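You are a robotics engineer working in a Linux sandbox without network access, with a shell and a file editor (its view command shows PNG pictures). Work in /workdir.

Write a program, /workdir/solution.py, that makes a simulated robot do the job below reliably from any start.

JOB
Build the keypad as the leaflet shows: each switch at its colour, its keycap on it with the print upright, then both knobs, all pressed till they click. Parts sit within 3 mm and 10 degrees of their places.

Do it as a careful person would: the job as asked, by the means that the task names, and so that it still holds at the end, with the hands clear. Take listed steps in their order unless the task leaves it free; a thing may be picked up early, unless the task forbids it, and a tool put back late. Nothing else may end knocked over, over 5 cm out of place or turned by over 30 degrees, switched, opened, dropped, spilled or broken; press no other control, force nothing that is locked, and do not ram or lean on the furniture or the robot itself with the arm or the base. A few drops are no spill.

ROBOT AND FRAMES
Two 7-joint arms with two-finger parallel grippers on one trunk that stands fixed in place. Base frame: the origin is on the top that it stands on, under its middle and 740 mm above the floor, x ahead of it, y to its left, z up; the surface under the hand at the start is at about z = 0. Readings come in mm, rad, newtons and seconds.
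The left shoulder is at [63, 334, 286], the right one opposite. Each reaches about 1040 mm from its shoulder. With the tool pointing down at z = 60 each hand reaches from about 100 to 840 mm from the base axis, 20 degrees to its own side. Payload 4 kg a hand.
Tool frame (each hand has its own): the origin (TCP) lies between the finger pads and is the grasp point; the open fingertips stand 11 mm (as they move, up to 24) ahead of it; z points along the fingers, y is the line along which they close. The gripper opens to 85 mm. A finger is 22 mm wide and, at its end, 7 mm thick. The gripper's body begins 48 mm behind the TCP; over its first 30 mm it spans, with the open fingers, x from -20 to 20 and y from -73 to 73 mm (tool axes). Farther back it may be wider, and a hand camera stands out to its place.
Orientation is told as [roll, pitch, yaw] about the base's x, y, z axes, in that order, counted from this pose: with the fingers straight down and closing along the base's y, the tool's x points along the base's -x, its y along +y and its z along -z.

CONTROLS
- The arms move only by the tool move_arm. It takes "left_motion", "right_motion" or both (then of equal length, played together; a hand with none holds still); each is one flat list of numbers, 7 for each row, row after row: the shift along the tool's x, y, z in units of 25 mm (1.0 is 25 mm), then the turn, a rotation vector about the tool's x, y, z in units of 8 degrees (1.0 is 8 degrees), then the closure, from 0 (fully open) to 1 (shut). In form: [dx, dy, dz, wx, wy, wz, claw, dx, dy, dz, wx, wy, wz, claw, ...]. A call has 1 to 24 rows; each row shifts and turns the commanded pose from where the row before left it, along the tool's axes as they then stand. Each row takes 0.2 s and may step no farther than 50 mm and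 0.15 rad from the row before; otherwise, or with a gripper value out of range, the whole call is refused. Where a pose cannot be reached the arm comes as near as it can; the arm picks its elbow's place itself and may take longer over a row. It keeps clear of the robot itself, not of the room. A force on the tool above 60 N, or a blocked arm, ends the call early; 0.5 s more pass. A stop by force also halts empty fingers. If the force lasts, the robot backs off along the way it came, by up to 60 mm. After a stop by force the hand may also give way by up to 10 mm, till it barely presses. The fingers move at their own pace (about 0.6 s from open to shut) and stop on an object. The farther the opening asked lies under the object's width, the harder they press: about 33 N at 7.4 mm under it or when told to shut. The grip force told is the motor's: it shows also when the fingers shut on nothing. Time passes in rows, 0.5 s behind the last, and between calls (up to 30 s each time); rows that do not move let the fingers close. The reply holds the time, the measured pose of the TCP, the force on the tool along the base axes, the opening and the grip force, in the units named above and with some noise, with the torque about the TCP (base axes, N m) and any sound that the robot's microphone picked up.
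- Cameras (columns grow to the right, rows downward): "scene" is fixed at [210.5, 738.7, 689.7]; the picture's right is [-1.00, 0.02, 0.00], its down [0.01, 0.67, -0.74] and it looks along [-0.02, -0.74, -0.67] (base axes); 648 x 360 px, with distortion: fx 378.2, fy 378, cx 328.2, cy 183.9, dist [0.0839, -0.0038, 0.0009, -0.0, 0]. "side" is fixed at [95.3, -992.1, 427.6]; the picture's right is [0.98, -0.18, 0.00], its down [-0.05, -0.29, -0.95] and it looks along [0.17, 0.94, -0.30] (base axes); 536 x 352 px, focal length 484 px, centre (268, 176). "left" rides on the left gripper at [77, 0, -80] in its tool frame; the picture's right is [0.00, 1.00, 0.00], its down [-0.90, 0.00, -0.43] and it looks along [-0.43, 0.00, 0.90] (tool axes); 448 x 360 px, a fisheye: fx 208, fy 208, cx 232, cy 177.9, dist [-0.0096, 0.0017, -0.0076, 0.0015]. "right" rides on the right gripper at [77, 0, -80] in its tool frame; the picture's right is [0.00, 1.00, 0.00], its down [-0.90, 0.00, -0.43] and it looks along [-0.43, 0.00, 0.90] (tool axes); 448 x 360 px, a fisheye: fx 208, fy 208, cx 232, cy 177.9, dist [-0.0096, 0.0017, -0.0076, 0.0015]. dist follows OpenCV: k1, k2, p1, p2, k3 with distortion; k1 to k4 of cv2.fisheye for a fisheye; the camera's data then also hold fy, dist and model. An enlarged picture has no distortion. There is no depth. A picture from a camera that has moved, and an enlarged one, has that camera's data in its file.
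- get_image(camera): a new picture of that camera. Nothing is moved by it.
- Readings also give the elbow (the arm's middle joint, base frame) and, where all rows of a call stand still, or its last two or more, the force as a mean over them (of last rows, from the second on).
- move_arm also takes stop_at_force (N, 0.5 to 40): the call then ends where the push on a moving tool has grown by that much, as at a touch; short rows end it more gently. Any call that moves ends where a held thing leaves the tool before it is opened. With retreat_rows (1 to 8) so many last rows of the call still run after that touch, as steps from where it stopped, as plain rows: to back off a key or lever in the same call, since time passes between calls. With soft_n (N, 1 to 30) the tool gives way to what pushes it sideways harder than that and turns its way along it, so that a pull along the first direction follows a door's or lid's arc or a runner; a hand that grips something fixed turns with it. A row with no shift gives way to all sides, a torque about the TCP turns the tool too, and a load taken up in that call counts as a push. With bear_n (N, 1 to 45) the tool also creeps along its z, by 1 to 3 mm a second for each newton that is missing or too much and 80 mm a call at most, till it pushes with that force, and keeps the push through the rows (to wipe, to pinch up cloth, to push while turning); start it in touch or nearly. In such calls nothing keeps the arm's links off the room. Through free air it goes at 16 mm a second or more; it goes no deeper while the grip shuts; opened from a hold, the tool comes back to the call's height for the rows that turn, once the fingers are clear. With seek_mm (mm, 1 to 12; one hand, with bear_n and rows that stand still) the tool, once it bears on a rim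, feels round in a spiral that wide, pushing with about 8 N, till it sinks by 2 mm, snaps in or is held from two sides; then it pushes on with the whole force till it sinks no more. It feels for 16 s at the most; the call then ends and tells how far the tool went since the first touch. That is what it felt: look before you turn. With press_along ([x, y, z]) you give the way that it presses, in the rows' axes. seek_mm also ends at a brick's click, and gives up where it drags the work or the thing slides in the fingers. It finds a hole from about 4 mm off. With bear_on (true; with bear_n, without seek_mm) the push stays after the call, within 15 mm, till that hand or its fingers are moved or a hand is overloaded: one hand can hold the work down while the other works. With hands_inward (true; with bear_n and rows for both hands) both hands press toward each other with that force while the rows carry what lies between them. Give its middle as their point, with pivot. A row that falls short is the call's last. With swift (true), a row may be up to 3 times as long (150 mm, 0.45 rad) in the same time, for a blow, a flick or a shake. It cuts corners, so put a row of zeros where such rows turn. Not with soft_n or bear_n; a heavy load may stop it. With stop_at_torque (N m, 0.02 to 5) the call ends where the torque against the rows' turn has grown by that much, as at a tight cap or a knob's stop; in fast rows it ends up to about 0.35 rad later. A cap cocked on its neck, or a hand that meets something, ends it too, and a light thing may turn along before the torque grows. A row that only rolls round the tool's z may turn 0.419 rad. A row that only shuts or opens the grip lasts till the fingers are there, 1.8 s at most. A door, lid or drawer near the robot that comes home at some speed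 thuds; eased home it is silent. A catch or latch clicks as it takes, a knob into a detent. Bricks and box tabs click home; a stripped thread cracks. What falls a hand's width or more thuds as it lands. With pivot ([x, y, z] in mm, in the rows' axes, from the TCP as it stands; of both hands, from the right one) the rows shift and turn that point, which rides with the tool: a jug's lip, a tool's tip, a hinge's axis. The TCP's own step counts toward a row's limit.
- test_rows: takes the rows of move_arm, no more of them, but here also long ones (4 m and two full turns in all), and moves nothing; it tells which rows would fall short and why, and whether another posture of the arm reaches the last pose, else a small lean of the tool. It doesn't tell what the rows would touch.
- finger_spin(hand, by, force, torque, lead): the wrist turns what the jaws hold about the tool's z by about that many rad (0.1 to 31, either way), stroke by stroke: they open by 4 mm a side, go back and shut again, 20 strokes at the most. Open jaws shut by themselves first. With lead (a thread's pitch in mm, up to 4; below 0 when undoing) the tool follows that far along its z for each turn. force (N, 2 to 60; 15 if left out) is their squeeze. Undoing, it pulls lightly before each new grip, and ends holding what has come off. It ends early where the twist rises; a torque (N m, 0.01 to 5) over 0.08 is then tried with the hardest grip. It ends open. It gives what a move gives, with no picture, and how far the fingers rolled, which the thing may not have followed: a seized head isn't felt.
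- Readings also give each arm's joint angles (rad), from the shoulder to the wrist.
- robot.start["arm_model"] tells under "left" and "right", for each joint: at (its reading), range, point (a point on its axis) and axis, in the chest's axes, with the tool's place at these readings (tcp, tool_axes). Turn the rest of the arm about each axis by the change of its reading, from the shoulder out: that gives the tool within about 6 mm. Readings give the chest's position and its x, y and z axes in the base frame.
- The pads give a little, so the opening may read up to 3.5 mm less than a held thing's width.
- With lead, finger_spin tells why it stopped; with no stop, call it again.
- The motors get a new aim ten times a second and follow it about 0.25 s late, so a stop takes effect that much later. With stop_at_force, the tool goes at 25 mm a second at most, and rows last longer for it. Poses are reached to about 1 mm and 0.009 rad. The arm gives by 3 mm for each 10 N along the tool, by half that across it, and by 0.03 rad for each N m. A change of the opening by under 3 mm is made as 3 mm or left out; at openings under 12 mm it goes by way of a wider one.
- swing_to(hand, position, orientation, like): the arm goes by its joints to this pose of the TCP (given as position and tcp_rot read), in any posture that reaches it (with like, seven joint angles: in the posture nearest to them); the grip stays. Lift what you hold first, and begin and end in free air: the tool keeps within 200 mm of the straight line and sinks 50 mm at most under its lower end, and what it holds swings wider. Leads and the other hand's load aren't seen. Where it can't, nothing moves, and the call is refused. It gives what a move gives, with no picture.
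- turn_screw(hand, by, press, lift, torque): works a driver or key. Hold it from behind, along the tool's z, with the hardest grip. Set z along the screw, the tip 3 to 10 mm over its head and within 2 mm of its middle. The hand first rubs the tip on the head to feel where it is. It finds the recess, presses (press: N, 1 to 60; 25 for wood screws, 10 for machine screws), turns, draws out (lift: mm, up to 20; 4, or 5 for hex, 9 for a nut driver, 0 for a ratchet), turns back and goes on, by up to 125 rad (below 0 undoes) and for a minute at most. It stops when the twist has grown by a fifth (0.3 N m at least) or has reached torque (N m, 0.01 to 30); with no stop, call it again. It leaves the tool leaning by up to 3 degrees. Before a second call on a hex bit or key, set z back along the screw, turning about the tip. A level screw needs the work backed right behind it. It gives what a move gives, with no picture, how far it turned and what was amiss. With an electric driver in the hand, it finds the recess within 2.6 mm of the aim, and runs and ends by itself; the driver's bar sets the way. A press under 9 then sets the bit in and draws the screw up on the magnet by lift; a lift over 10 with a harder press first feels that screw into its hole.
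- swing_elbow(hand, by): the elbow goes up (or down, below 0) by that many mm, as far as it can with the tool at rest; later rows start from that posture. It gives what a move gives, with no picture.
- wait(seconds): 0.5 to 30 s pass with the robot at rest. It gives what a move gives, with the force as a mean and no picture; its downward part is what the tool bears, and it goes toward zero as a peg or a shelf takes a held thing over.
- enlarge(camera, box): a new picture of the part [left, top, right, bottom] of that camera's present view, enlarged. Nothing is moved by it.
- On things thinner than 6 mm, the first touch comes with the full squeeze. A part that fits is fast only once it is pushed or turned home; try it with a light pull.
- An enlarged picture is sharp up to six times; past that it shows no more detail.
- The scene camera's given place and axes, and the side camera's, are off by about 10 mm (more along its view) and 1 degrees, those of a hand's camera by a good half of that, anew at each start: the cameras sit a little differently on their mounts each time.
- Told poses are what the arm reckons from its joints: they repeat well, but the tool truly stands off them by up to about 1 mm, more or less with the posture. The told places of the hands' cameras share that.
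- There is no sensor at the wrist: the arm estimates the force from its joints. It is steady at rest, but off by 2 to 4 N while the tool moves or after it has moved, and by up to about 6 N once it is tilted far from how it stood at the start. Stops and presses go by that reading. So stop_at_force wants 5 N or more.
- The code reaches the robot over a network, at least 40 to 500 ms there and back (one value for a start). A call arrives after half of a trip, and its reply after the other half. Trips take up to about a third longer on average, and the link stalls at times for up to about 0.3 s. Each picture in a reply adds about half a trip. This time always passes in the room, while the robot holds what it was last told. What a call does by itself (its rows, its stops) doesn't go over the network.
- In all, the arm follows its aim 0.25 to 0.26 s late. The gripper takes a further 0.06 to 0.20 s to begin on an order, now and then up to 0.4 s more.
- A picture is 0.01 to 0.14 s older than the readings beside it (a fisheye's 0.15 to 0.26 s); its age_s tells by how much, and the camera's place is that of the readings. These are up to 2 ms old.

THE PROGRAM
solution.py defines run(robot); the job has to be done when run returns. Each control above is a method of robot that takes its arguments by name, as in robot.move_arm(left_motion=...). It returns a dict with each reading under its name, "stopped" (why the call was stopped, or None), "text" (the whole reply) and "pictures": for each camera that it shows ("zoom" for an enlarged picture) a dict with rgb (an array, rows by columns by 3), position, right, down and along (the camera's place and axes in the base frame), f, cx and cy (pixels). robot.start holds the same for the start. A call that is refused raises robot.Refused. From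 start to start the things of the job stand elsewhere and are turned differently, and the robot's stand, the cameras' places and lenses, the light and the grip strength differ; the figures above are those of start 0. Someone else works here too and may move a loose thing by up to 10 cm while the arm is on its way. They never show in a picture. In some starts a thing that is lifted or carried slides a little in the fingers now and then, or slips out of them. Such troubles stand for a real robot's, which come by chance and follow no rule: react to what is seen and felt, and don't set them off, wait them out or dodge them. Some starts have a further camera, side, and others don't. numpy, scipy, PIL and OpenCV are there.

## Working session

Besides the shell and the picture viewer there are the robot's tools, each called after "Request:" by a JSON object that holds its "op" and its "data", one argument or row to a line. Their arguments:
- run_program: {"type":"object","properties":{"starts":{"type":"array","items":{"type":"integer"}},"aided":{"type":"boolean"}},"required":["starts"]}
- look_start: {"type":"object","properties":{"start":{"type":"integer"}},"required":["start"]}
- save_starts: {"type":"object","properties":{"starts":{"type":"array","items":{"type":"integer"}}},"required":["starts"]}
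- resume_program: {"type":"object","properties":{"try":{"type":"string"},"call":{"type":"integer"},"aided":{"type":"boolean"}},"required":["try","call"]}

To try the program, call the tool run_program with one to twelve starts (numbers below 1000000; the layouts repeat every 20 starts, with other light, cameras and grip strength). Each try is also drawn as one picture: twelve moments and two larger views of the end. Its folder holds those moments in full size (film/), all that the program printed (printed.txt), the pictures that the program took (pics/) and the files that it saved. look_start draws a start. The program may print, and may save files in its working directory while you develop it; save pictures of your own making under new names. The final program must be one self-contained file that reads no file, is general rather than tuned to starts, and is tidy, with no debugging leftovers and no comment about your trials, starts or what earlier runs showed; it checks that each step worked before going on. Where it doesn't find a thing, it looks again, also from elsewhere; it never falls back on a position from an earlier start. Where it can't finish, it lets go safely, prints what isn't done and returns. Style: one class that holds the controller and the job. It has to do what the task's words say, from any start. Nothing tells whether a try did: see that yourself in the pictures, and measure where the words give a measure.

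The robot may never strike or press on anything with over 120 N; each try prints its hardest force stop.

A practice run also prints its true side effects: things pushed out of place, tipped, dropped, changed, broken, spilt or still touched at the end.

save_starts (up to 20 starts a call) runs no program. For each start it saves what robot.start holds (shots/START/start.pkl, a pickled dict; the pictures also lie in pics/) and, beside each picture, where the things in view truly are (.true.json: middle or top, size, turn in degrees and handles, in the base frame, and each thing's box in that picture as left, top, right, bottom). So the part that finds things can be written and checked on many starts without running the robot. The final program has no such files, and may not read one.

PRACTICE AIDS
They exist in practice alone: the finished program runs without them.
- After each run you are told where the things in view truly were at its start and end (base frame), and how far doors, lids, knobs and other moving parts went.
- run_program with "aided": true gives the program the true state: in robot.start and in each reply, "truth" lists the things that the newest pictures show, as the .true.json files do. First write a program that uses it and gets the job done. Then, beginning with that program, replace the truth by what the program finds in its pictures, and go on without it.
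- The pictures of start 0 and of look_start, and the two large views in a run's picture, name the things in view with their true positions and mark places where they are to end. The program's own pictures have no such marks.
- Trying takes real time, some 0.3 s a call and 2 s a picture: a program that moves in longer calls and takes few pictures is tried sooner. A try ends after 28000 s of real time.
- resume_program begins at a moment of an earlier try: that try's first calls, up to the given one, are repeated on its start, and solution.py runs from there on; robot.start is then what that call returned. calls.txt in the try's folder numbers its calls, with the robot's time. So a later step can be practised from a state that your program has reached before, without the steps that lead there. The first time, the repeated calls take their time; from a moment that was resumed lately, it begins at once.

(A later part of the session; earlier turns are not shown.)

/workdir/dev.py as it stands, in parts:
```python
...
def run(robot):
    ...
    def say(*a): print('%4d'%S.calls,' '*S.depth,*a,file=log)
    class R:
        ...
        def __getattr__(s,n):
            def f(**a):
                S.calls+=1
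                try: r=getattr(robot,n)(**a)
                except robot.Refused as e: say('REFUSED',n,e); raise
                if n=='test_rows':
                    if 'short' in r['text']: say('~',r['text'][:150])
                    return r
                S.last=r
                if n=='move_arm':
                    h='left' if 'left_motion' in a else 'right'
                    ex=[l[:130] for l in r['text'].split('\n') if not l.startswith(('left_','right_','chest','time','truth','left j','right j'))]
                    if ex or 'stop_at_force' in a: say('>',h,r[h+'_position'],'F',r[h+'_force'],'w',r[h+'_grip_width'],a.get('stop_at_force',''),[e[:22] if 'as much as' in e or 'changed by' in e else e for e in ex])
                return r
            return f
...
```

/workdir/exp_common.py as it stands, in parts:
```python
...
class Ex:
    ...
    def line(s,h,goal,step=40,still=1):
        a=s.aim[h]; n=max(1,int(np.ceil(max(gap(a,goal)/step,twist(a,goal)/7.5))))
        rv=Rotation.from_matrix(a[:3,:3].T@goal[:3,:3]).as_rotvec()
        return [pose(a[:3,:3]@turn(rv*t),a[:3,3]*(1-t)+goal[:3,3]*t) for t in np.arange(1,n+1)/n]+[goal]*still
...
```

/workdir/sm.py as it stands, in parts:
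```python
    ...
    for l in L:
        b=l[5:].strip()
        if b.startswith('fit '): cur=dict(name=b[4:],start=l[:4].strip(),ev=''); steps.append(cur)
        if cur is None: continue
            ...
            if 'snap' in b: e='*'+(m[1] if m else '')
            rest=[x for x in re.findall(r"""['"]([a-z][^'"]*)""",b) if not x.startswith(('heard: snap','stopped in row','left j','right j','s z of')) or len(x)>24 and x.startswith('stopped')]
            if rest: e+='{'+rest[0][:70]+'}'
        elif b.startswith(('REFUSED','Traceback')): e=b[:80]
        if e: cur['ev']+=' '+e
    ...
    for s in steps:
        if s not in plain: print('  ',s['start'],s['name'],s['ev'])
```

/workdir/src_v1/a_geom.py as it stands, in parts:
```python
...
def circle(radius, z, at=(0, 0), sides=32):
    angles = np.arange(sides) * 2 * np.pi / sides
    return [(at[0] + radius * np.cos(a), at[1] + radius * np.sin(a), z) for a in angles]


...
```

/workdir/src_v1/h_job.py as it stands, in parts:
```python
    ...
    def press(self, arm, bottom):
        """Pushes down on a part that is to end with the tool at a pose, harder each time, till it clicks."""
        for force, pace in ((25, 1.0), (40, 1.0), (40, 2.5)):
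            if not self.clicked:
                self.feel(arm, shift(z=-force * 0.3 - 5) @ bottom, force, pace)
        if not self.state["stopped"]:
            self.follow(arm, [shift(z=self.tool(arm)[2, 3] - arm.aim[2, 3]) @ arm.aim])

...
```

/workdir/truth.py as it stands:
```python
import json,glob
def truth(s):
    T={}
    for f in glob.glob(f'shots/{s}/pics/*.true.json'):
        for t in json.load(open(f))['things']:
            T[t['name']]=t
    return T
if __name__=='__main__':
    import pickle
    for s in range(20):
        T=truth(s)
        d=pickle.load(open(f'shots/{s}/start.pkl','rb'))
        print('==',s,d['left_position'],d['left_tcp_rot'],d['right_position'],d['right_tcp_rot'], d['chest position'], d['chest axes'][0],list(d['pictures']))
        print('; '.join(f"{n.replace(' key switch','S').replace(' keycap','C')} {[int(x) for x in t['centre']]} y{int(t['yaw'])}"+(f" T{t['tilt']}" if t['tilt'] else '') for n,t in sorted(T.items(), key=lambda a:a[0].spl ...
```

```bash
cd /workdir && python - <<'P'
s=open('sm.py').read()
s=s.replace("""not x.startswith(('heard: snap','stopped in row',""","""not x.startswith(('heard: snap','hardest press','stopped in row',""")
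open('sm.py','w').write(s)
s=open('dev.py').read()
s=s.replace("""('left_','right_','chest','time','truth','left j','right j'))]""","""('left_','right_','chest','time','truth','left j','right j'))]
                    hp=[l for l in ex if l.startswith('hardest press')]; ex=[l for l in ex if l not in hp]
                    if hp and hp[0]!=getattr(S,'hp',None): S.hp=hp[0]; say('HARD',h,hp[0],r[h+'_position'],r[h+'_elbow'])""")
open('dev.py','w').write(s)
s=open('sm.py').read()
s=s.replace("elif b.startswith(('REFUSED','Traceback'))","elif b.startswith(('REFUSED','Traceback','HARD'))")
open('sm.py','w').write(s)
P
python sm.py runs/012_start{0,1,2,5,12,17} | cut -c1-400; ls runs/012_start0
```

```text
== runs/012_start0 short 11 undone ['red-keycap'] calls 1196 real 1073
   plain: Rd0.4 Rd1.2 Rd1.4 Rd1.0 Rd0.9 Ld0.8 Ld0.7 Rd0.4 Ld1.0*40 Ld0.6 Ld0.6 Ld0.5
   91 red-switch  i i L P i L30 P i L d1.9 *25
   251 green-switch  i R15 T! i R45 P i R d0.8 *25
   464 red-keycap  i L {stopped in row 12 (left hand): the held thing left the tool; the comma} IN! i L30 P i L P i L P i L P i L P i L P i L P i L P i L P i L P i L P FAIL!
   869 teal-keycap  i L15 IN! P i L d0.8 *25
   933 blue-keycap  i L {stopped in row 11 (left hand): the held thing left the tool; the comma} IN! i L36 P i L d1.0 *25
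   1055 pink-keycap  i R IN! P i L d1.1 *40
== runs/012_start1 short 150 undone ['black-knob'] calls 1320 real 1101
   plain: Rd1.3 Rd1.4 Rd0.5 Rd0.4 Rd0.5 Rd1.1 Rd0.7 Rd0.5 Rd2.1*40
   92 red-switch  i I! I! I! I! I! S! i i R37 d1.4 *25
   347 green-switch  i i L15 P i R d1.3 *25
   413 teal-switch  i i L30 P i L30 P i L37 P i R d1.5 *25
   526 blue-switch  i L15 P i R d1.0 *25
   586 purple-switch  i i L15 P i R d0.9 *25
   652 pink-switch  i i L P i R d0.8 *25
   719 red-keycap  i R27 d0.6 *25
   817 green-keycap  i L28 P i R d0.7 *25
   1043 black-knob  S! i C! C! FAIL!
== runs/012_start2 short 146 undone ['red-switch', 'red-keycap', 'green-keycap'] calls 1854 real 1391
   plain: Rd1.7 Rd2.2 Rd1.8 Rd2.6 Rd0.5 Rd1.6
   92 red-switch  i i L15 P i R {stopped in row 10 (right hand): the held thing left the tool; the comm} IN! i I! I! I! I! S! i C! C! FAIL!
   299 orange-switch  i L30 P i R d1.5 *25
   399 green-switch  i L30 P i R d0.7 *25
   461 teal-switch  i R30 P i R {stopped in row 1 (right hand): the held thing left the tool; the comma} T! i R30 P i R15 P {stopped in row 9 (right hand): the held thing left the tool; the comma} I! i S! i i R15 P i R45 P i R d1.6 *25
   719 blue-switch  i i R15 P i i L15 P i L30 P i R34 d1.8 *25
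   865 purple-switch  i i L15 P i R d-0.1 *25
   935 pink-switch  i L P i R d2.1 *25
   1069 green-keycap  i L P i R IN! P i R P i R P i R P i R P i R P i R P i R P i R P i R P i R P FAIL!
   1459 teal-keycap  I! S! i R d2.7 *25
   1646 purple-keycap  i L15 P i R d2.1 *25
   1780 black-knob  i L P i R d2.3 *25
== runs/012_start5 short 3 undone [] calls 920 real 862
   plain: Ld1.1 Ld1.1 Ld1.0 Ld2.0
   195 green-switch  i L15 P i L d1.5 *25
   286 blue-switch  i L P i L30 P {the left upper arm leant on something, up to 28 N} {the left upper arm leant on something, up to 29 N} {the left upper arm leant on something, up to 57 N} {the left upper arm leant on something, up to 65 N} {the left upper arm leant on something, up to 45 N} {the left upper arm leant on something, up to 70 N} {stops so far: 3} {stops so far: 3} {stops so far: 3} 
   413 purple-switch  {stops so far: 3} {stops so far: 3} {stops so far: 3} i L {stops so far: 3} {stops so far: 3} {stops so far: 3} {stops so far: 3} {stops so far: 3} {stops so far: 3} {stops so far: 3} {stops so far: 3} {stops so far: 3} {stops so far: 3} {stops so far: 3} d0.7 *25{stops so far: 3} {stops so far: 3} {stops so far: 3} {stops so far: 3}
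   446 pink-switch  {stops so far: 3} {stops so far: 3} {stops so far: 3} i L {stops so far: 3} {stops so far: 3} {stops so far: 3} {stops so far: 3} {stops so far: 3} {stops so far: 3} {stops so far: 3} {stops so far: 3} {stops so far: 3} {stops so far: 3} {stops so far: 3} d1.6 *25{stops so far: 3} {stops so far: 3} {stops so far: 3} {stops so far: 3}
   479 red-keycap  {stops so far: 3} {stops so far: 3} {stops so far: 3} i {stops so far: 3} {stops so far: 3} i L15 {stops so far: 3} {stops so far: 3} {stops so far: 3} {stops so far: 3} {stops so far: 3} {stops so far: 3} {stops so far: 3} P {stops so far: 3} {stops so far: 3} {stops so far: 3} {stops so far: 3} {stops so far: 3} {stops so far: 3} {stops so far: 3} {stops so far: 3} i L {stops 
   541 orange-keycap  {stops so far: 3} {stops so far: 3} {stops so far: 3} i L {stops so far: 3} {stops so far: 3} {stops so far: 3} {stops so far: 3} {stops so far: 3} {stops so far: 3} {stops so far: 3} {stops so far: 3} {stops so far: 3} {stops so far: 3} {stops so far: 3} d-0.0 *25{stops so far: 3} {stops so far: 3} {stops so far: 3} {stops so far: 3}
   574 yellow-keycap  {stops so far: 3} {stops so far: 3} {stops so far: 3} i L {stops so far: 3} {stops so far: 3} {stops so far: 3} {stops so far: 3} {stops so far: 3} {stops so far: 3} {stops so far: 3} {stops so far: 3} {stops so far: 3} {stops so far: 3} {stops so far: 3} d0.1 *25{stops so far: 3} {stops so far: 3} {stops so far: 3} {stops so far: 3}
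   607 green-keycap  {stops so far: 3} {stops so far: 3} {stops so far: 3} i {stops so far: 3} {stops so far: 3} R30 {stops so far: 3} {stops so far: 3} {stops so far: 3} {stops so far: 3} {stops so far: 3} {stops so far: 3} {stops so far: 3} P {stops so far: 3} {stops so far: 3} {stops so far: 3} {stops so far: 3} {stops so far: 3} {stops so far: 3} {stops so far: 3} {stops so far: 3} i R {stops 
   669 teal-keycap  {stops so far: 3} {stops so far: 3} {stops so far: 3} i R {stops so far: 3} {stops so far: 3} {stops so far: 3} {stops so far: 3} {stops so far: 3} {stops so far: 3} {stops so far: 3} {stops so far: 3} {stops so far: 3} {stops so far: 3} {stops so far: 3} {stops so far: 3} d0.9 *25{stops so far: 3} {stops so far: 3} {stops so far: 3}
   702 blue-keycap  {stops so far: 3} {stops so far: 3} {stops so far: 3} i {stops so far: 3} L15 {stops so far: 3} {stops so far: 3} {stops so far: 3} {stops so far: 3} {stops so far: 3} {stops so far: 3} {stops so far: 3} P {stops so far: 3} {stops so far: 3} {stops so far: 3} {stops so far: 3} {stops so far: 3} {stops so far: 3} {stops so far: 3} {stops so far: 3} i L {stops so far: 3} {stops s
   762 purple-keycap  {stops so far: 3} {stops so far: 3} {stops so far: 3} i {stops so far: 3} R {stops so far: 3} {stops so far: 3} {stops so far: 3} {stops so far: 3} {stops so far: 3} {stops so far: 3} {stops so far: 3} {stops so far: 3} {stops so far: 3} {stops so far: 3} {stops so far: 3} d1.2 *25{stops so far: 3} {stops so far: 3} {stops so far: 3}
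   796 pink-keycap  {stops so far: 3} {stops so far: 3} {stops so far: 3} i R {stops so far: 3} {stops so far: 3} {stops so far: 3} {stops so far: 3} {stops so far: 3} {stops so far: 3} {stops so far: 3} {stops so far: 3} {stops so far: 3} {stops so far: 3} {stops so far: 3} d1.8 {stops so far: 3} *40{stops so far: 3} {stops so far: 3} {stops so far: 3} {stops so far: 3}
   833 black-knob  {stops so far: 3} {stops so far: 3} {stops so far: 3} i R {stops so far: 3} {stops so far: 3} {stops so far: 3} {stops so far: 3} {stops so far: 3} {stops so far: 3} {stops so far: 3} {stops so far: 3} {stops so far: 3} {stops so far: 3} d1.0 {stops so far: 3} {stops so far: 3} {stops so far: 3} {stops so far: 3} {stops so far: 3} {stops so far: 3} tips! {stops so far: 3} {stops
   875 black-knob  {stops so far: 3} {stops so far: 3} i {stops so far: 3} L {stops so far: 3} {stops so far: 3} {stops so far: 3} {stops so far: 3} {stops so far: 3} {stops so far: 3} {stops so far: 3} {stops so far: 3} {stops so far: 3} {stops so far: 3} d1.1 {stops so far: 3} {stops so far: 3} {stops so far: 3} {stops so far: 3} {stops so far: 3} {stops so far: 3} tips! {stops so far: 3} {stops
== runs/012_start12 short 8 undone ['green-keycap', 'teal-keycap'] calls 1226 real 981
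   plain: Rd-0.9 Rd-0.7 Rd1.3 Rd0.6 Rd1.1 Rd1.0 Rd1.6 Rd1.7 Rd0.5 Rd1.0*40
   210 green-switch  i R30 P i R30 P i R37 d1.7 *25
   329 blue-switch  i R30 T! i L30 P i L30 P i R d1.4 *25
   434 purple-switch  i R P i R P i R P i R {right hand out of reach, approached as far as the arm can: row 9 (row } P i R P i R P i R d0.9 *25
   616 pink-switch  i L P i R d0.3 *25
   777 green-keycap  I! S! I! S! I! FAIL!
   929 teal-keycap  I! S! i I! C! C! FAIL!
   1015 blue-keycap  i R29 {stopped in row 22 (right hand): the held thing left the tool; the comm} IN! i R d0.4 *25
   1070 purple-keycap  i R P i R d0.1 *25
== runs/012_start17 short 6 undone [] calls 837 real 877
   plain: Ld1.0 Rd1.2 Rd1.4 Ld1.8 Ld1.5 Ld0.8 Ld1.4 Ld0.6 Ld0.3 Ld1.0 Ld1.2 Ld1.5 Ld0.3
   131 orange-switch  i R30 P i R d1.0 *25
   230 green-switch  i i L15 P i L d0.3 *25
   361 purple-switch  i R45 P i R d1.5 *25
   459 red-keycap  i L15 P i L d1.0 *25
   518 orange-keycap  i L P i L d-0.6 *25
calls.txt
film
film.png
log.txt
pics
printed.txt
solution.py
views.pkl
```

```bash
cd /workdir && python - <<'P'
s=open('sm.py').read()
s=s.replace("""        b=l[5:].strip()
""","""        b=re.sub(r"'hardest press[^']*'|'stops so far[^']*'","''",l[5:].strip())
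""")
s=s.replace("""print('  ',s['start'],s['name'],s['ev'])""","""print('  ',s['start'],s['name'],s['ev'][:330])""")
s=s.replace("rest[0][:70]","rest[0].replace('the held thing left the tool','SLIP').split(';')[0][-40:]")
open('sm.py','w').write(s)
P
grep -m3 "stops so far" runs/012_start5/log.txt | cut -c1-400; grep -n "leant" runs/012_start5/log.txt | cut -c1-200 | head -8; sed -n '/fit blue-switch/,/fit purple/p' runs/012_start5/log.txt | grep -v "^ *[0-9]* *[>.]" | cut -c1-220
```

```text
 333    > left [275.0, -60.0, 90.2] F [0.6, 0.8, -1.5] w 15.5  ['the left upper arm leant on something, up to 28 N', 'stops so far: 1', 'stopped in row 13 (left hand): the arm was blocked (upper arm on something outside); the commanded pose is now the measured one']
 335    > left [285.2, -51.4, 67.5] F [1.7, 0.9, -0.4] w 15.5  ['the left upper arm leant on something, up to 29 N', 'stops so far: 1']
 336    > left [286.1, -52.8, 48.4] F [0.7, 0.6, 1.1] w 15.5  ['the left upper arm leant on something, up to 57 N', 'hardest press of base, trunk or arm so far: 57 N', 'stops so far: 1']
137: 333    > left [275.0, -60.0, 90.2] F [0.6, 0.8, -1.5] w 15.5  ['the left upper arm leant on something, up to 28 N', 'stops so far: 1', 'stopped in row 13 (left hand): the arm was blocked (upper a
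138: 335    > left [285.2, -51.4, 67.5] F [1.7, 0.9, -0.4] w 15.5  ['the left upper arm leant on something, up to 29 N', 'stops so far: 1']
139: 336    > left [286.1, -52.8, 48.4] F [0.7, 0.6, 1.1] w 15.5  ['the left upper arm leant on something, up to 57 N', 'hardest press of base, trunk or arm so far: 57 N', 'stops so far: 1']
140: 338    > left [290.5, -52.6, 52.7] F [1.3, -0.1, 0.1] w 15.5  ['the left upper arm leant on something, up to 65 N', 'hardest press of base, trunk or arm so far: 64 N', 'stops so far: 2', 'stopped
141: 340    > left [228.7, -90.8, 62.7] F [0.2, -0.3, -1.1] w 15.5  ['the left upper arm leant on something, up to 45 N', 'hardest press of base, trunk or arm so far: 64 N', 'stops so far: 2']
142: 342    > left [244.9, -95.5, 78.9] F [2.1, 0.0, -0.2] w 15.5  ['the left upper arm leant on something, up to 70 N', 'hardest press of base, trunk or arm so far: 70 N', 'stops so far: 3', 'stopped
 286  fit blue-switch
 292   = inspect blue@[317.  40.  12.] switch T104 -> True
 294   = choose blue@[317.  40.  12.] switch T104 blue-switch -> PLAN left blue lean0 yaw-70 open26 cost2.9 held[  8.5  -0.   24.2  -0.  -75.9   0. ] spinNone tilt-28 goal[296. -39.  31.]
 294   take PLAN left blue lean0 yaw-70 open26 cost2.9 held[  8.5  -0.   24.2  -0.  -75.9   0. ] spinNone tilt-28 goal[296. -39.  31.]
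 303    = feel left [ 317.4   40.1   39.3 -146.7  104.2    0.5] -> 0.30
 305   = take -> True
 305   put_down left blue-switch -28.11 [295.7 -38.8  30.9 162.2  43.5 -40.6]
 309    = feel left [295.7 -38.8  30.1 162.2  43.5 -40.6] -> 2.04
 317   = inspect blue@[285. -45.   8.] switch T76 -> True
 319   = choose blue@[285. -45.   8.] switch T76 blue-switch -> PLAN left blue lean30 yaw-150 open26 cost2.2 held[ -6.3  -0.   29.9   0.  134.3   0. ] spinNone tilt46 goal[279. -45.  25.]
 319   take PLAN left blue lean30 yaw-150 open26 cost2.2 held[ -6.3  -0.   29.9   0.  134.3   0. ] spinNone tilt46 goal[279. -45.  25.]
 329    = feel left [274.8 -50.7  28.1 -39.3 145.   10.3] -> 0.64
 331   = take -> True
 331   put_down left blue-switch 45.70 [ 278.5  -45.2   25.4   68.8 -119.2   29. ]
 347    = feel left [ 255.8  -68.2   24.4 -150.7  -40.4  -63.5] -> 0.53
 355   = inspect blue@[270. -60.  10.] switch T0 -> True
 357   = choose blue@[270. -60.  10.] switch T0 blue-switch -> PLAN left blue lean0 yaw30 open26 cost0.0 held[   0.     0.    34.8   -0.  -180.    -0. ] spin180 tiltNone goal[452. -29.  49.]
 357   take PLAN left blue lean0 yaw30 open26 cost0.0 held[   0.     0.    34.8   -0.  -180.    -0. ] spin180 tiltNone goal[452. -29.  49.]
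 366    = feel left [269.7 -60.2  35.5 174.   46.1   0. ] -> 0.16
 368    = seen_in_hand left -> ([   0.3    0.    35.5   -0.2 -179.    -0.3] 0.89)
 369   = take -> True
 369   insert left blue-switch 180
 375    = seen_in_hand left -> ([   0.3    0.    36.3   -0.  -179.    -0.1] 0.91)
 375   = insert -> False
 375   put_down left blue-switch
 379    = feel left [269.7 -60.   34.1 180.   -0.    0. ] -> 2.46
 387   = inspect blue@[270. -60.   9.] switch T0 -> True
 389   = choose blue@[270. -60.   9.] switch T0 blue-switch -> PLAN left blue lean0 yaw0 open26 cost0.0 held[ -0.    0.   34.8   0.  180.   -0. ] spin180 tiltNone goal[452. -29.  49.]
 389   take PLAN left blue lean0 yaw0 open26 cost0.0 held[ -0.    0.   34.8   0.  180.   -0. ] spin180 tiltNone goal[452. -29.  49.]
 398    = feel left [270.2 -60.2  35.2 180.    0.2   0. ] -> 0.32
 400    = seen_in_hand left -> ([  -0.     0.    35.2   -0.2 -179.1   -0.2] 0.88)
 401   = take -> True
 401   insert left blue-switch 180
 407    = seen_in_hand left -> ([  -0.    -0.    35.3   -0.1 -178.9   -0.3] 0.89)
 409    = feel left [ 451.6  -29.2   46.  -179.7   -9.5   -0.3] 7 1.00 -> 4.34
 410    = feel left [ 451.6  -29.2   36.  -179.7   -9.5   -0.3] 25 1.00 -> 12.93
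 412   = insert -> True
 413   = is_in left blue-switch -> True
 413  = fit -> True
 413  fit purple-switch
```

```bash
cd /workdir && sed -n '/fit red-keycap/,/fit orange/p' runs/012_start0/log.txt | grep -E "take PLAN|inspect|identify|feel|left the" | cut -c1-200 | head -40
```

```text
 470   . identify (keycap [ 369.7 -165.3    0.2    0.     0.    34.6] 0.94)
 470   = inspect red@[ 370. -165.    3.] keycap T0 -> True
 472   take PLAN left red lean0 yaw35 open28 cost0.0 held[   0.    0.   27.    0. -180.   -0.] spin0 tiltNone goal[197. -41.  56.]
 481    = feel left [ 369.6 -165.9   27.4 -171.9  -53.5   -0. ] -> 0.98
 486    > left [221.6, -59.1, 93.7] F [-0.7, -1.5, -1.7] w 0.0  ['stopped in row 12 (left hand): the held thing left the tool; the commanded pose is now the measured one']
 497   . identify (keycap [ 258.6  -38.3   10.4 -174.7  -39.3   -0.6] 0.95)
 497   = inspect red@[259. -38.   7.] keycap T179 -> True
 499   take PLAN left red lean30 yaw-65 open28 cost2.3 held[-1.5 -0.  21.2 -0.  29.2  0. ] spinNone tilt51 goal[372. -90.  23.]
 508    = feel left [ 263.7  -48.    27.6 -136.7   86.9   34.3] -> 0.62
 514    = feel left [371.6 -90.   22.6 162.6  -0.   77.2] -> 2.60
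 522   . identify (keycap [386.1 -89.4   9.6  -0.2  97.9   0. ] 0.91)
 522   = inspect red@[389. -89.   9.] keycap T98 -> True
 524   take PLAN left red lean0 yaw0 open28 cost1.5 held[-3.   0.  20.9  0.  82.1  0. ] spinNone tilt-2 goal[391. -90.  30.]
 533    = feel left [ 389.1  -89.6   30.3 -179.9   -0.4    1.1] -> 0.56
 539    = feel left [ 390.8  -90.    28.9 -180.     0.     3.2] -> 0.98
 547   . identify (keycap [387.4 -90.6   9.4  -0.4  98.4   0.1] 0.93)
 547   = inspect red@[390. -91.   9.] keycap T98 -> True
 549   take PLAN left red lean0 yaw0 open28 cost1.5 held[-3.   0.  20.9  0.  81.6  0. ] spinNone tilt-2 goal[391. -90.  30.]
 558    = feel left [ 390.4  -90.8   29.9 -179.8    0.4   -0.2] -> 0.88
 564    = feel left [ 390.6  -90.    28.9 -180.     0.     2.5] -> 0.57
 572   . identify (keycap [386.5 -89.9   8.8  -0.2  98.5   0.1] 0.92)
 572   = inspect red@[389. -90.   8.] keycap T98 -> True
 574   take PLAN left red lean0 yaw0 open28 cost1.5 held[-3.   0.  20.9  0.  81.5  0. ] spinNone tilt-2 goal[391. -90.  30.]
 583    = feel left [389.8 -90.1  30.3 179.9   0.5  -0.1] -> 0.46
 589    = feel left [ 390.6  -90.    28.9 -180.     0.     2.4] -> 1.37
 597   . identify (keycap [386.7 -89.5   9.3  -1.4  98.4   1.3] 0.94)
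 597   = inspect red@[390. -89.   9.] keycap T98 -> True
 599   take PLAN left red lean0 yaw2 open28 cost1.5 held[-3.  -0.  20.9 -0.  81.5 -0. ] spinNone tilt-2 goal[391. -90.  30.]
 608    = feel left [389.6 -89.4  30.1 180.    2.4  -0. ] -> 0.85
 614    = feel left [ 390.6  -90.    28.9 -180.     0.     2.4] -> 0.92
 622   . identify (keycap [386.5 -90.    9.1  -0.6  98.2   0.2] 0.93)
 622   = inspect red@[389. -90.   9.] keycap T98 -> True
 624   take PLAN left red lean0 yaw1 open28 cost1.5 held[-3.   0.  20.9  0.  81.8  0. ] spinNone tilt-2 goal[391. -90.  30.]
 633    = feel left [ 389.8  -90.4   30.8 -179.7   -0.5    0.4] -> 0.89
 639    = feel left [ 390.7  -90.    28.9 -180.     0.     2.8] -> 1.37
 647   . identify (keycap [386.7 -89.7   9.6  -0.5  98.4   0.5] 0.94)
 647   = inspect red@[390. -90.   9.] keycap T98 -> True
 649   take PLAN left red lean0 yaw1 open28 cost1.5 held[-3.   0.  20.9  0.  81.6  0. ] spinNone tilt-2 goal[391. -90.  30.]
 658    = feel left [ 389.8  -90.    31.2 -179.7   -0.6    0.1] -> 0.76
 664    = feel left [ 390.6  -90.    28.9 -180.     0.     2.5] -> 1.50
```

```bash
cd /workdir && sed -n '330,336p' runs/012_start5/calls.txt | cut -c1-250; python - <<'P'
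import pickle,numpy as np
np.set_printoptions(suppress=True,linewidth=200,precision=2)
s=pickle.load(open('shots/5/start.pkl','rb'))
m=s['arm_model']['left']
for k,v in m.items(): print(k,np.array(v).round(2).tolist())
from truth import truth
for i in range(20):
    T=truth(i); 
    big=[(t['name'],np.array(t.get('centre',t.get('top',0))).round().tolist(),t.get('yaw_deg',t.get('turn'))) for t in T.values() if 'switch' not in t['name'] and 'cap' not in t['name']]
    print(i,big)
P
```

```text
330 309.6 s move_arm
331 310.6 s move_arm
332 310.9 s test_rows
333 314.9 s move_arm
334 315.0 s test_rows
335 316.8 s move_arm
336 317.8 s move_arm
at [-0.09, 0.36, -0.75, 1.55, 0.25, 1.33, 2.46]
range [[-3.05, 3.05], [-2.2, 2.2], [-3.05, 3.05], [0.03, 2.53], [-3.05, 3.05], [-2.04, 2.04], [-3.05, 3.05]]
point [[60.0, 330.0, -128.3], [59.5, 335.4, 0.0], [131.9, 348.2, 197.3], [201.2, 349.7, 396.0], [354.5, 216.8, 348.0], [434.2, 151.7, 322.8], [434.1, 151.5, 155.3]]
axis [[0.0, 0.0, -1.0], [-0.09, 1.0, 0.0], [0.35, 0.03, 0.94], [0.57, 0.79, -0.24], [0.75, -0.61, -0.24], [0.63, 0.78, 0.0], [0.0, -0.0, -1.0]]Traceback (most recent call last):
  File "<stdin>", line 5, in <module>
numpy._core._exceptions._UFuncOutputCastingError: Cannot cast ufunc 'multiply' output from dtype('float64') to dtype('bool') with casting rule 'same_kind'
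```

View /workdir/runs/012_start5/film.png

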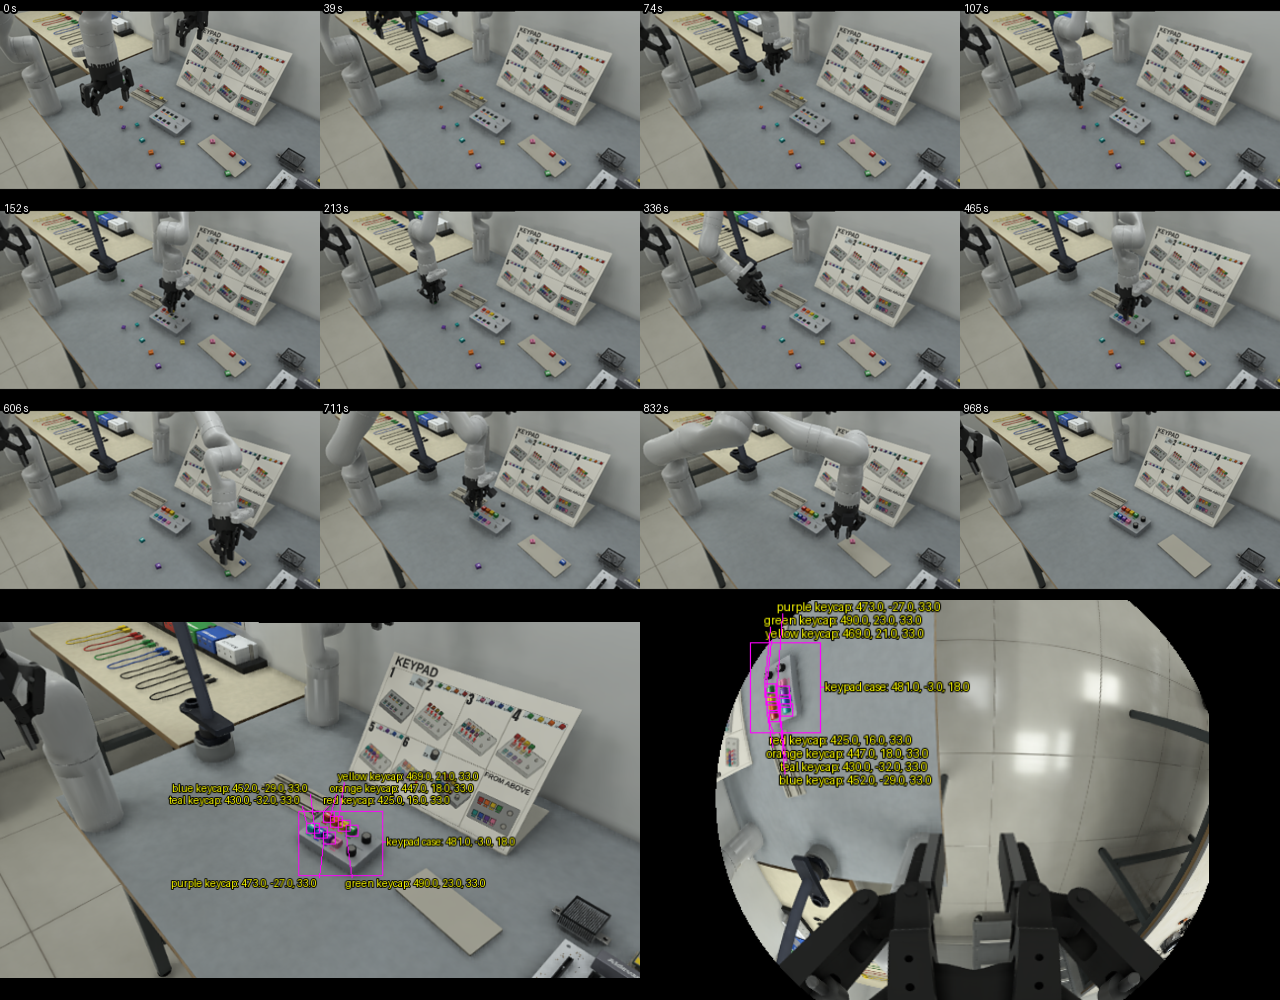

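```bash
cd /workdir && cat > solution.py <<'P'
def run(robot):
    s=robot.start
    print({k:s[k] for k in s if k.startswith('left')})
    print(s['text'][-600:])
    for by in (60,60,60,-60):
        try:
            r=robot.swing_elbow(hand='left',by=by); print(by,r['left_elbow'],r['left_joint angles'],r['left_position'],[l for l in r['text'].split('\n') if not l.startswith(('left_','right_','chest','time','truth'))])
        except robot.Refused as e: print(e)
P
cat truth.py; python - <<'P'
from truth import truth
import numpy as np
T=truth(5)
for t in T.values():
    if 'switch' not in t['name'] and 'cap' not in t['name']: print(t)
P
```

```text
import json,glob
def truth(s):
    T={}
    for f in glob.glob(f'shots/{s}/pics/*.true.json'):
        for t in json.load(open(f))['things']:
            T[t['name']]=t
    return T
if __name__=='__main__':
    import pickle
    for s in range(20):
        T=truth(s)
        d=pickle.load(open(f'shots/{s}/start.pkl','rb'))
        print('==',s,d['left_position'],d['left_tcp_rot'],d['right_position'],d['right_tcp_rot'], d['chest position'], d['chest axes'][0],list(d['pictures']))
        print('; '.join(f"{n.replace(' key switch','S').replace(' keycap','C')} {[int(x) for x in t['centre']]} y{int(t['yaw'])}"+(f" T{t['tilt']}" if t['tilt'] else '') for n,t in sorted(T.items(), key=lambda a:a[0].split()[1:])))
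{'name': 'keypad case', 'centre': [482.0, -4.0, 18.0], 'size': [150.0, 96.0, 36.0], 'yaw': 6.0, 'tilt': 0, 'foot_top_z': [0.0, 36.0], 'box': [122, 115, 188, 196]}
```

Request:
{"op": "resume_program", "data": {
  "try": "012_start5",
  "call": 333
}}

```text
start 5: the program ran to its end; ended at 324 s after 4 calls; force stops 0; side effects: kp switch blue is still touched; picture: runs/013_start5/film.png
truly, at the start (base frame, mm): keypad case middle [482.0, -4.0, 18.0], turned 6.0 degrees; red key switch middle [266.0, 53.0, 18.0], turned 8.0 degrees; red keycap middle [753.0, 42.0, 11.0], turned -2.0 degrees; orange key switch middle [271.0, -102.0, 9.0], turned 128.0 degrees; orange keycap middle [550.0, -163.0, 5.0], turned 63.0 degrees; yellow key switch middle [353.0, 65.0, 18.0], turned 8.0 degrees; yellow keycap middle [595.0, -46.0, 5.0], turned -127.0 degrees; green key switch middle [100.0, 25.0, 9.0], turned -158.0 degrees; green keycap middle [789.0, -34.0, 8.0], turned -123.0 degrees; teal key switch middle [407.0, -117.0, 9.0], turned -103.0 degrees; teal keycap middle [482.0, -150.0, 5.0], turned -93.0 degrees; blue key switch middle [317.0, 41.0, 12.0], turned -161.0 degrees; blue keycap middle [797.0, 38.0, 11.0], turned -1.0 degrees; purple key switch middle [381.0, -165.0, 9.0], turned 40.0 degrees; purple keycap middle [612.0, -182.0, 5.0], turned -112.0 degrees; pink key switch middle [206.0, 62.0, 13.0], turned 156.0 degrees
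truly, at the end (base frame, mm): keypad case middle [481.0, -3.0, 18.0], turned 6.0 degrees; red key switch middle [425.0, 16.0, 23.0], turned 6.0 degrees; red keycap middle [753.0, 42.0, 11.0], turned -2.0 degrees; orange key switch middle [447.0, 19.0, 23.0], turned 96.0 degrees; orange keycap middle [550.0, -163.0, 5.0], turned 63.0 degrees; yellow key switch middle [469.0, 21.0, 23.0], turned 6.0 degrees; yellow keycap middle [595.0, -46.0, 5.0], turned -127.0 degrees; green key switch middle [491.0, 23.0, 23.0], turned -174.0 degrees; green keycap middle [789.0, -34.0, 8.0], turned -123.0 degrees; teal key switch middle [430.0, -32.0, 23.0], turned -84.0 degrees; teal keycap middle [482.0, -150.0, 5.0], turned -93.0 degrees; blue key switch middle [267.0, -73.0, 74.0], turned -32.0 degrees; blue keycap middle [797.0, 38.0, 11.0], turned -1.0 degrees; purple key switch middle [381.0, -165.0, 9.0], turned 40.0 degrees; purple keycap middle [612.0, -182.0, 5.0], turned -112.0 degrees; pink key switch middle [206.0, 62.0, 13.0], turned 156.0 degrees
{'left_position': [275.0, -60.0, 90.1], 'left_tcp_rot': [-0.035, 0.726, 0.997], 'left_force': [0.6, 0.8, -1.5], 'left_wrist_torque': [-0.18, 0.31, -0.18], 'left_grip_width': 15.5, 'left_grip_force': 34.1, 'left_joint angles': [-0.117, 1.091, -1.147, 2.054, 0.632, 0.379, 0.92], 'left_elbow': [426.9, 382.1, 484.9], "left joints allow a turn about the tool's z of": [2.793, -5.585]}
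002, -0.002, -3.139]
right_force: [0.6, -0.7, 0.3]
right_wrist_torque: [-0.08, 0.08, -0.16]
right_grip_width: 85.2
right_grip_force: 0.1
right_joint angles: [-0.374, -0.052, 0.016, 1.705, 0.003, 1.491, 0.391]
right_elbow: [38.0, -327.1, 706.1]
left joints allow a turn about the tool's z of: [2.793, -5.585]
the left upper arm leant on something, up to 28 N
chest position: [0.1, -0.1, 285.8]
chest axes: [[1.0, 0.0, 0.0], [0.0, 1.0, 0.0], [0.0, 0.0, 1.0]]
stops so far: 1
stopped in row 13 (left hand): the arm was blocked (upper arm on something outside); the commanded pose is now the measured one
60 [394.9, 343.0, 541.0] [-0.017, 0.932, -0.918, 2.059, -0.101, 0.316, 1.611] [275.1, -59.9, 90.1] ['stops so far: 1']
60 [333.1, 261.1, 598.0] [0.269, 0.74, -0.449, 2.07, -0.969, 0.527, 2.416] [275.2, -60.0, 90.2] ['stops so far: 1']
60 [319.9, 242.9, 605.2] [0.344, 0.716, -0.339, 2.072, -1.052, 0.59, 2.489] [275.0, -60.0, 90.1] ['left hand out of reach, approached as far as the arm can: row 1', 'stops so far: 1']
-60 [387.9, 335.0, 549.9] [0.009, 0.906, -0.869, 2.059, -0.253, 0.325, 1.756] [275.1, -60.1, 90.1] ['stops so far: 1']
```

```bash
cd /workdir && sed -n '/fit green-keycap/,/fit teal-keycap/p' runs/012_start2/log.txt | grep -E "take PLAN|~|seen_in|insert ->" | cut -c1-190 | head -24; echo; sed -n '/fit purple-switch/,/fit pink/p' runs/012_start12/log.txt | grep -E "take PLAN|~|seen_in|insert ->|out of" | cut -c1-190 | head -12; for s in 1 2; do grep "~" runs/012_start$s/log.txt | sed 's/.*(row [0-9]*: //' | cut -c1-28 | sort | uniq -c | sort -rn | head -5; done
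```

```text
1079   take PLAN left green lean0 yaw-15 open28 cost0.0 held[   0.    0.   27.    0. -180.   -0.] spinNone tilt0.0 goal[ 435. -165.   27.]
1108   take PLAN right green lean0 yaw0 open28 cost0.0 held[   0.    0.   27.    0. -180.    0.] spin0 tiltNone goal[244. 219.  55.]
1119    = seen_in_hand right -> ([   0.    -0.1   27.2    0.  -179.4    0.6] 0.89)
1121    ~ right hand would fall short: row 3, 4, 5, 6 (row 3: joint 1 at its end (1 is at the shoulder); short by 82.0 mm and 0.367 rad; another posture of the 
1122    ~ right hand would fall short: row 3, 4, 5, 6 (row 3: joint 1 at its end (1 is at the shoulder); short by 76.0 mm and 0.384 rad; another posture of the 
1123    ~ right hand would fall short: row 3, 4, 5, 6, 7 (row 3: joint 1 at its end (1 is at the shoulder); short by 76.0 mm and 0.349 rad; another posture of t
1123   = insert -> False
1137   ~ right hand would fall short: row 6, 7, 8, 9 (row 6: joint 1 at its end (1 is at the shoulder); short by 82.0 mm and 0.367 rad; another posture of the 
1138   ~ right hand would fall short: row 6, 7, 8, 9 (row 6: joint 1 at its end (1 is at the shoulder); short by 78.0 mm and 0.401 rad; another posture of the 
1139   ~ right hand would fall short: row 6, 7, 8, 9, 10 (row 6: joint 1 at its end (1 is at the shoulder); short by 74.0 mm and 0.332 rad; another posture of 
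1141   ~ right hand would fall short: row 13, 14, 15, 16, 17, 18 (row 13: joint 1 at its end (1 is at the shoulder); short by 51.0 mm and 0.489 rad; another po
1142   ~ right hand would fall short: row 13, 14, 15, 16, 17, 18 (row 13: joint 1 at its end (1 is at the shoulder); short by 46.0 mm and 0.419 rad; another po
1143   ~ right hand would fall short: row 13, 14, 15, 16, 17, 18, 19 (row 13: joint 1 at its end (1 is at the shoulder); short by 43.0 mm and 0.419 rad; anothe
1145   take PLAN right green lean0 yaw0 open28 cost0.0 held[  0.   0.  27.   0. 180.   0.] spinNone tilt0.0 goal[ 435. -165.   27.]
1170   ~ right hand would fall short: row 6, 7, 8, 9 (row 6: joint 1 at its end (1 is at the shoulder); short by 82.0 mm and 0.367 rad; another posture of the 
1171   ~ right hand would fall short: row 6, 7, 8, 9 (row 6: joint 1 at its end (1 is at the shoulder); short by 78.0 mm and 0.401 rad; another posture of the 
1172   ~ right hand would fall short: row 6, 7, 8, 9, 10 (row 6: joint 1 at its end (1 is at the shoulder); short by 74.0 mm and 0.332 rad; another posture of 
1174   ~ right hand would fall short: row 12, 13, 14, 15, 16, 17 (row 12: joint 1 at its end (1 is at the shoulder); short by 50.0 mm and 0.489 rad; another po
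1175   ~ right hand would fall short: row 12, 13, 14, 15, 16, 17 (row 12: joint 1 at its end (1 is at the shoulder); short by 47.0 mm and 0.401 rad; another po
1176   ~ right hand would fall short: row 12, 13, 14, 15, 16, 17, 18 (row 12: joint 1 at its end (1 is at the shoulder); short by 43.0 mm and 0.419 rad; anothe
1178   take PLAN right green lean0 yaw0 open28 cost0.0 held[   0.    0.   27.   -0. -180.    0.] spinNone tilt0.0 goal[ 435. -165.   27.]
1203   ~ right hand would fall short: row 6, 7, 8, 9 (row 6: joint 1 at its end (1 is at the shoulder); short by 84.0 mm and 0.384 rad; another posture of the 
1204   ~ right hand would fall short: row 6, 7, 8, 9 (row 6: joint 1 at its end (1 is at the shoulder); short by 79.0 mm and 0.401 rad; another posture of the 
1205   ~ right hand would fall short: row 6, 7, 8, 9, 10 (row 6: joint 1 at its end (1 is at the shoulder); short by 74.0 mm and 0.332 rad; another posture of 

 442   take PLAN right purple lean0 yaw165 open26 cost3.0 held[  8.6   0.   24.3   0.  -76.6  -0. ] spinNone tilt-27 goal[190. 249.  31.]
 469   take PLAN right purple lean0 yaw-31 open26 cost1.5 held[   8.5   -0.    23.5    0.  -104.6   -0. ] spinNone tilt-36 goal[191. 249.  25.]
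 490   take PLAN right purple lean0 yaw-34 open26 cost1.5 held[  8.5   0.   19.2   0.  -76.2  -0. ] spinNone tilt-28 goal[189. 250.  27.]
 511   take PLAN right purple lean0 yaw-31 open26 cost1.7 held[  8.7  -0.   19.8  -0.  -80.2   0. ] spinNone tilt-24 goal[187. 251.  27.]
 513    ~ right hand would fall short: row 2 (row 2: the arm would meet the other arm; short by 7.0 mm and 0.105 rad; another posture of the arm reaches the las
 515    > right [121.4, 235.6, 96.3] F [-0.1, -0.8, 0.0] w 26.5  ['right hand out of reach, approached as far as the arm can: row 9 (row 9: the arm would meet the other arm; short by 3.0 mm 
 516    ~ right hand would fall short: row 2 (row 2: the arm would meet the robot's body; short by 7.0 mm and 0.0 rad; another posture of the arm reaches the la
 517    ~ right hand would fall short: row 1, 3, 4 (row 1: the arm would meet the other arm; short by 46.0 mm and 0.0 rad; another posture of the arm reaches th
 518    ~ right hand would fall short: row 1, 4, 5, 6 (row 1: the arm would meet the other arm; short by 136.0 mm and 0.0 rad; another posture of the arm reache
 542   take PLAN right purple lean0 yaw-31 open26 cost1.5 held[   8.5    0.    23.5   -0.  -104.5    0. ] spinNone tilt-37 goal[191. 249.  25.]
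 567   take PLAN right purple lean0 yaw-30 open26 cost1.5 held[   5.4   -0.    28.2    0.  -142.1   -0. ] spinNone tilt-38 goal[191. 248.  26.]
 592   take PLAN right purple lean0 yaw-28 open26 cost0.0 held[  0.    0.   34.8  -0.  180.    0. ] spin0 tiltNone goal[162. 133.  49.]
    148 joint 1 at its end (1 is at 
      2 joint 1, 7 at its end (1 is 
    124 joint 1 at its end (1 is at 
     14 the arm would meet the other
      4 joint 7 at its end (1 is at 
      3 joint 4 at its end (1 is at 
      1 joint 1, 7 at its end (1 is 
```

```bash
cd /workdir && cat > lay.py <<'P'
import sys
from truth import truth
import numpy as np, cv2
ims=[]
for s in range(20):
    im=np.full((300,300,3),255,np.uint8); k=0.25
    P=lambda p:(int(150-p[1]*k),int(270-p[0]*k))
    for at in ((60,330),(60,-330),(0,0)): cv2.circle(im,P(at),12,(0,0,0),1)
    for n,t in truth(s).items():
        c=t['centre']
        if 'case' in n:
            a=np.radians(t['yaw']); R=np.array([[np.cos(a),-np.sin(a)],[np.sin(a),np.cos(a)]])
            q=[P(c[:2]+R@v) for v in ((75,48),(-75,48),(-75,-48),(75,-48))]; cv2.polylines(im,[np.array(q)],True,(0,0,0),1); cv2.line(im,P(c),P(c[:2]+R@(75,0)),(0,0,0),1)
        else: cv2.circle(im,P(c),3,(0,0,255) if 'switch' in n else (255,0,0),-1 if t['tilt']<5 else 1)
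    cv2.putText(im,str(s),(4,16),0,0.6,(0,0,0),2); cv2.rectangle(im,(0,0),(299,299),(200,200,200)); ims.append(im)
cv2.imwrite('v/lay.png',np.vstack([np.hstack(ims[i:i+5]) for i in range(0,20,5)]))
P
python lay.py
```

```text
(no output)
```

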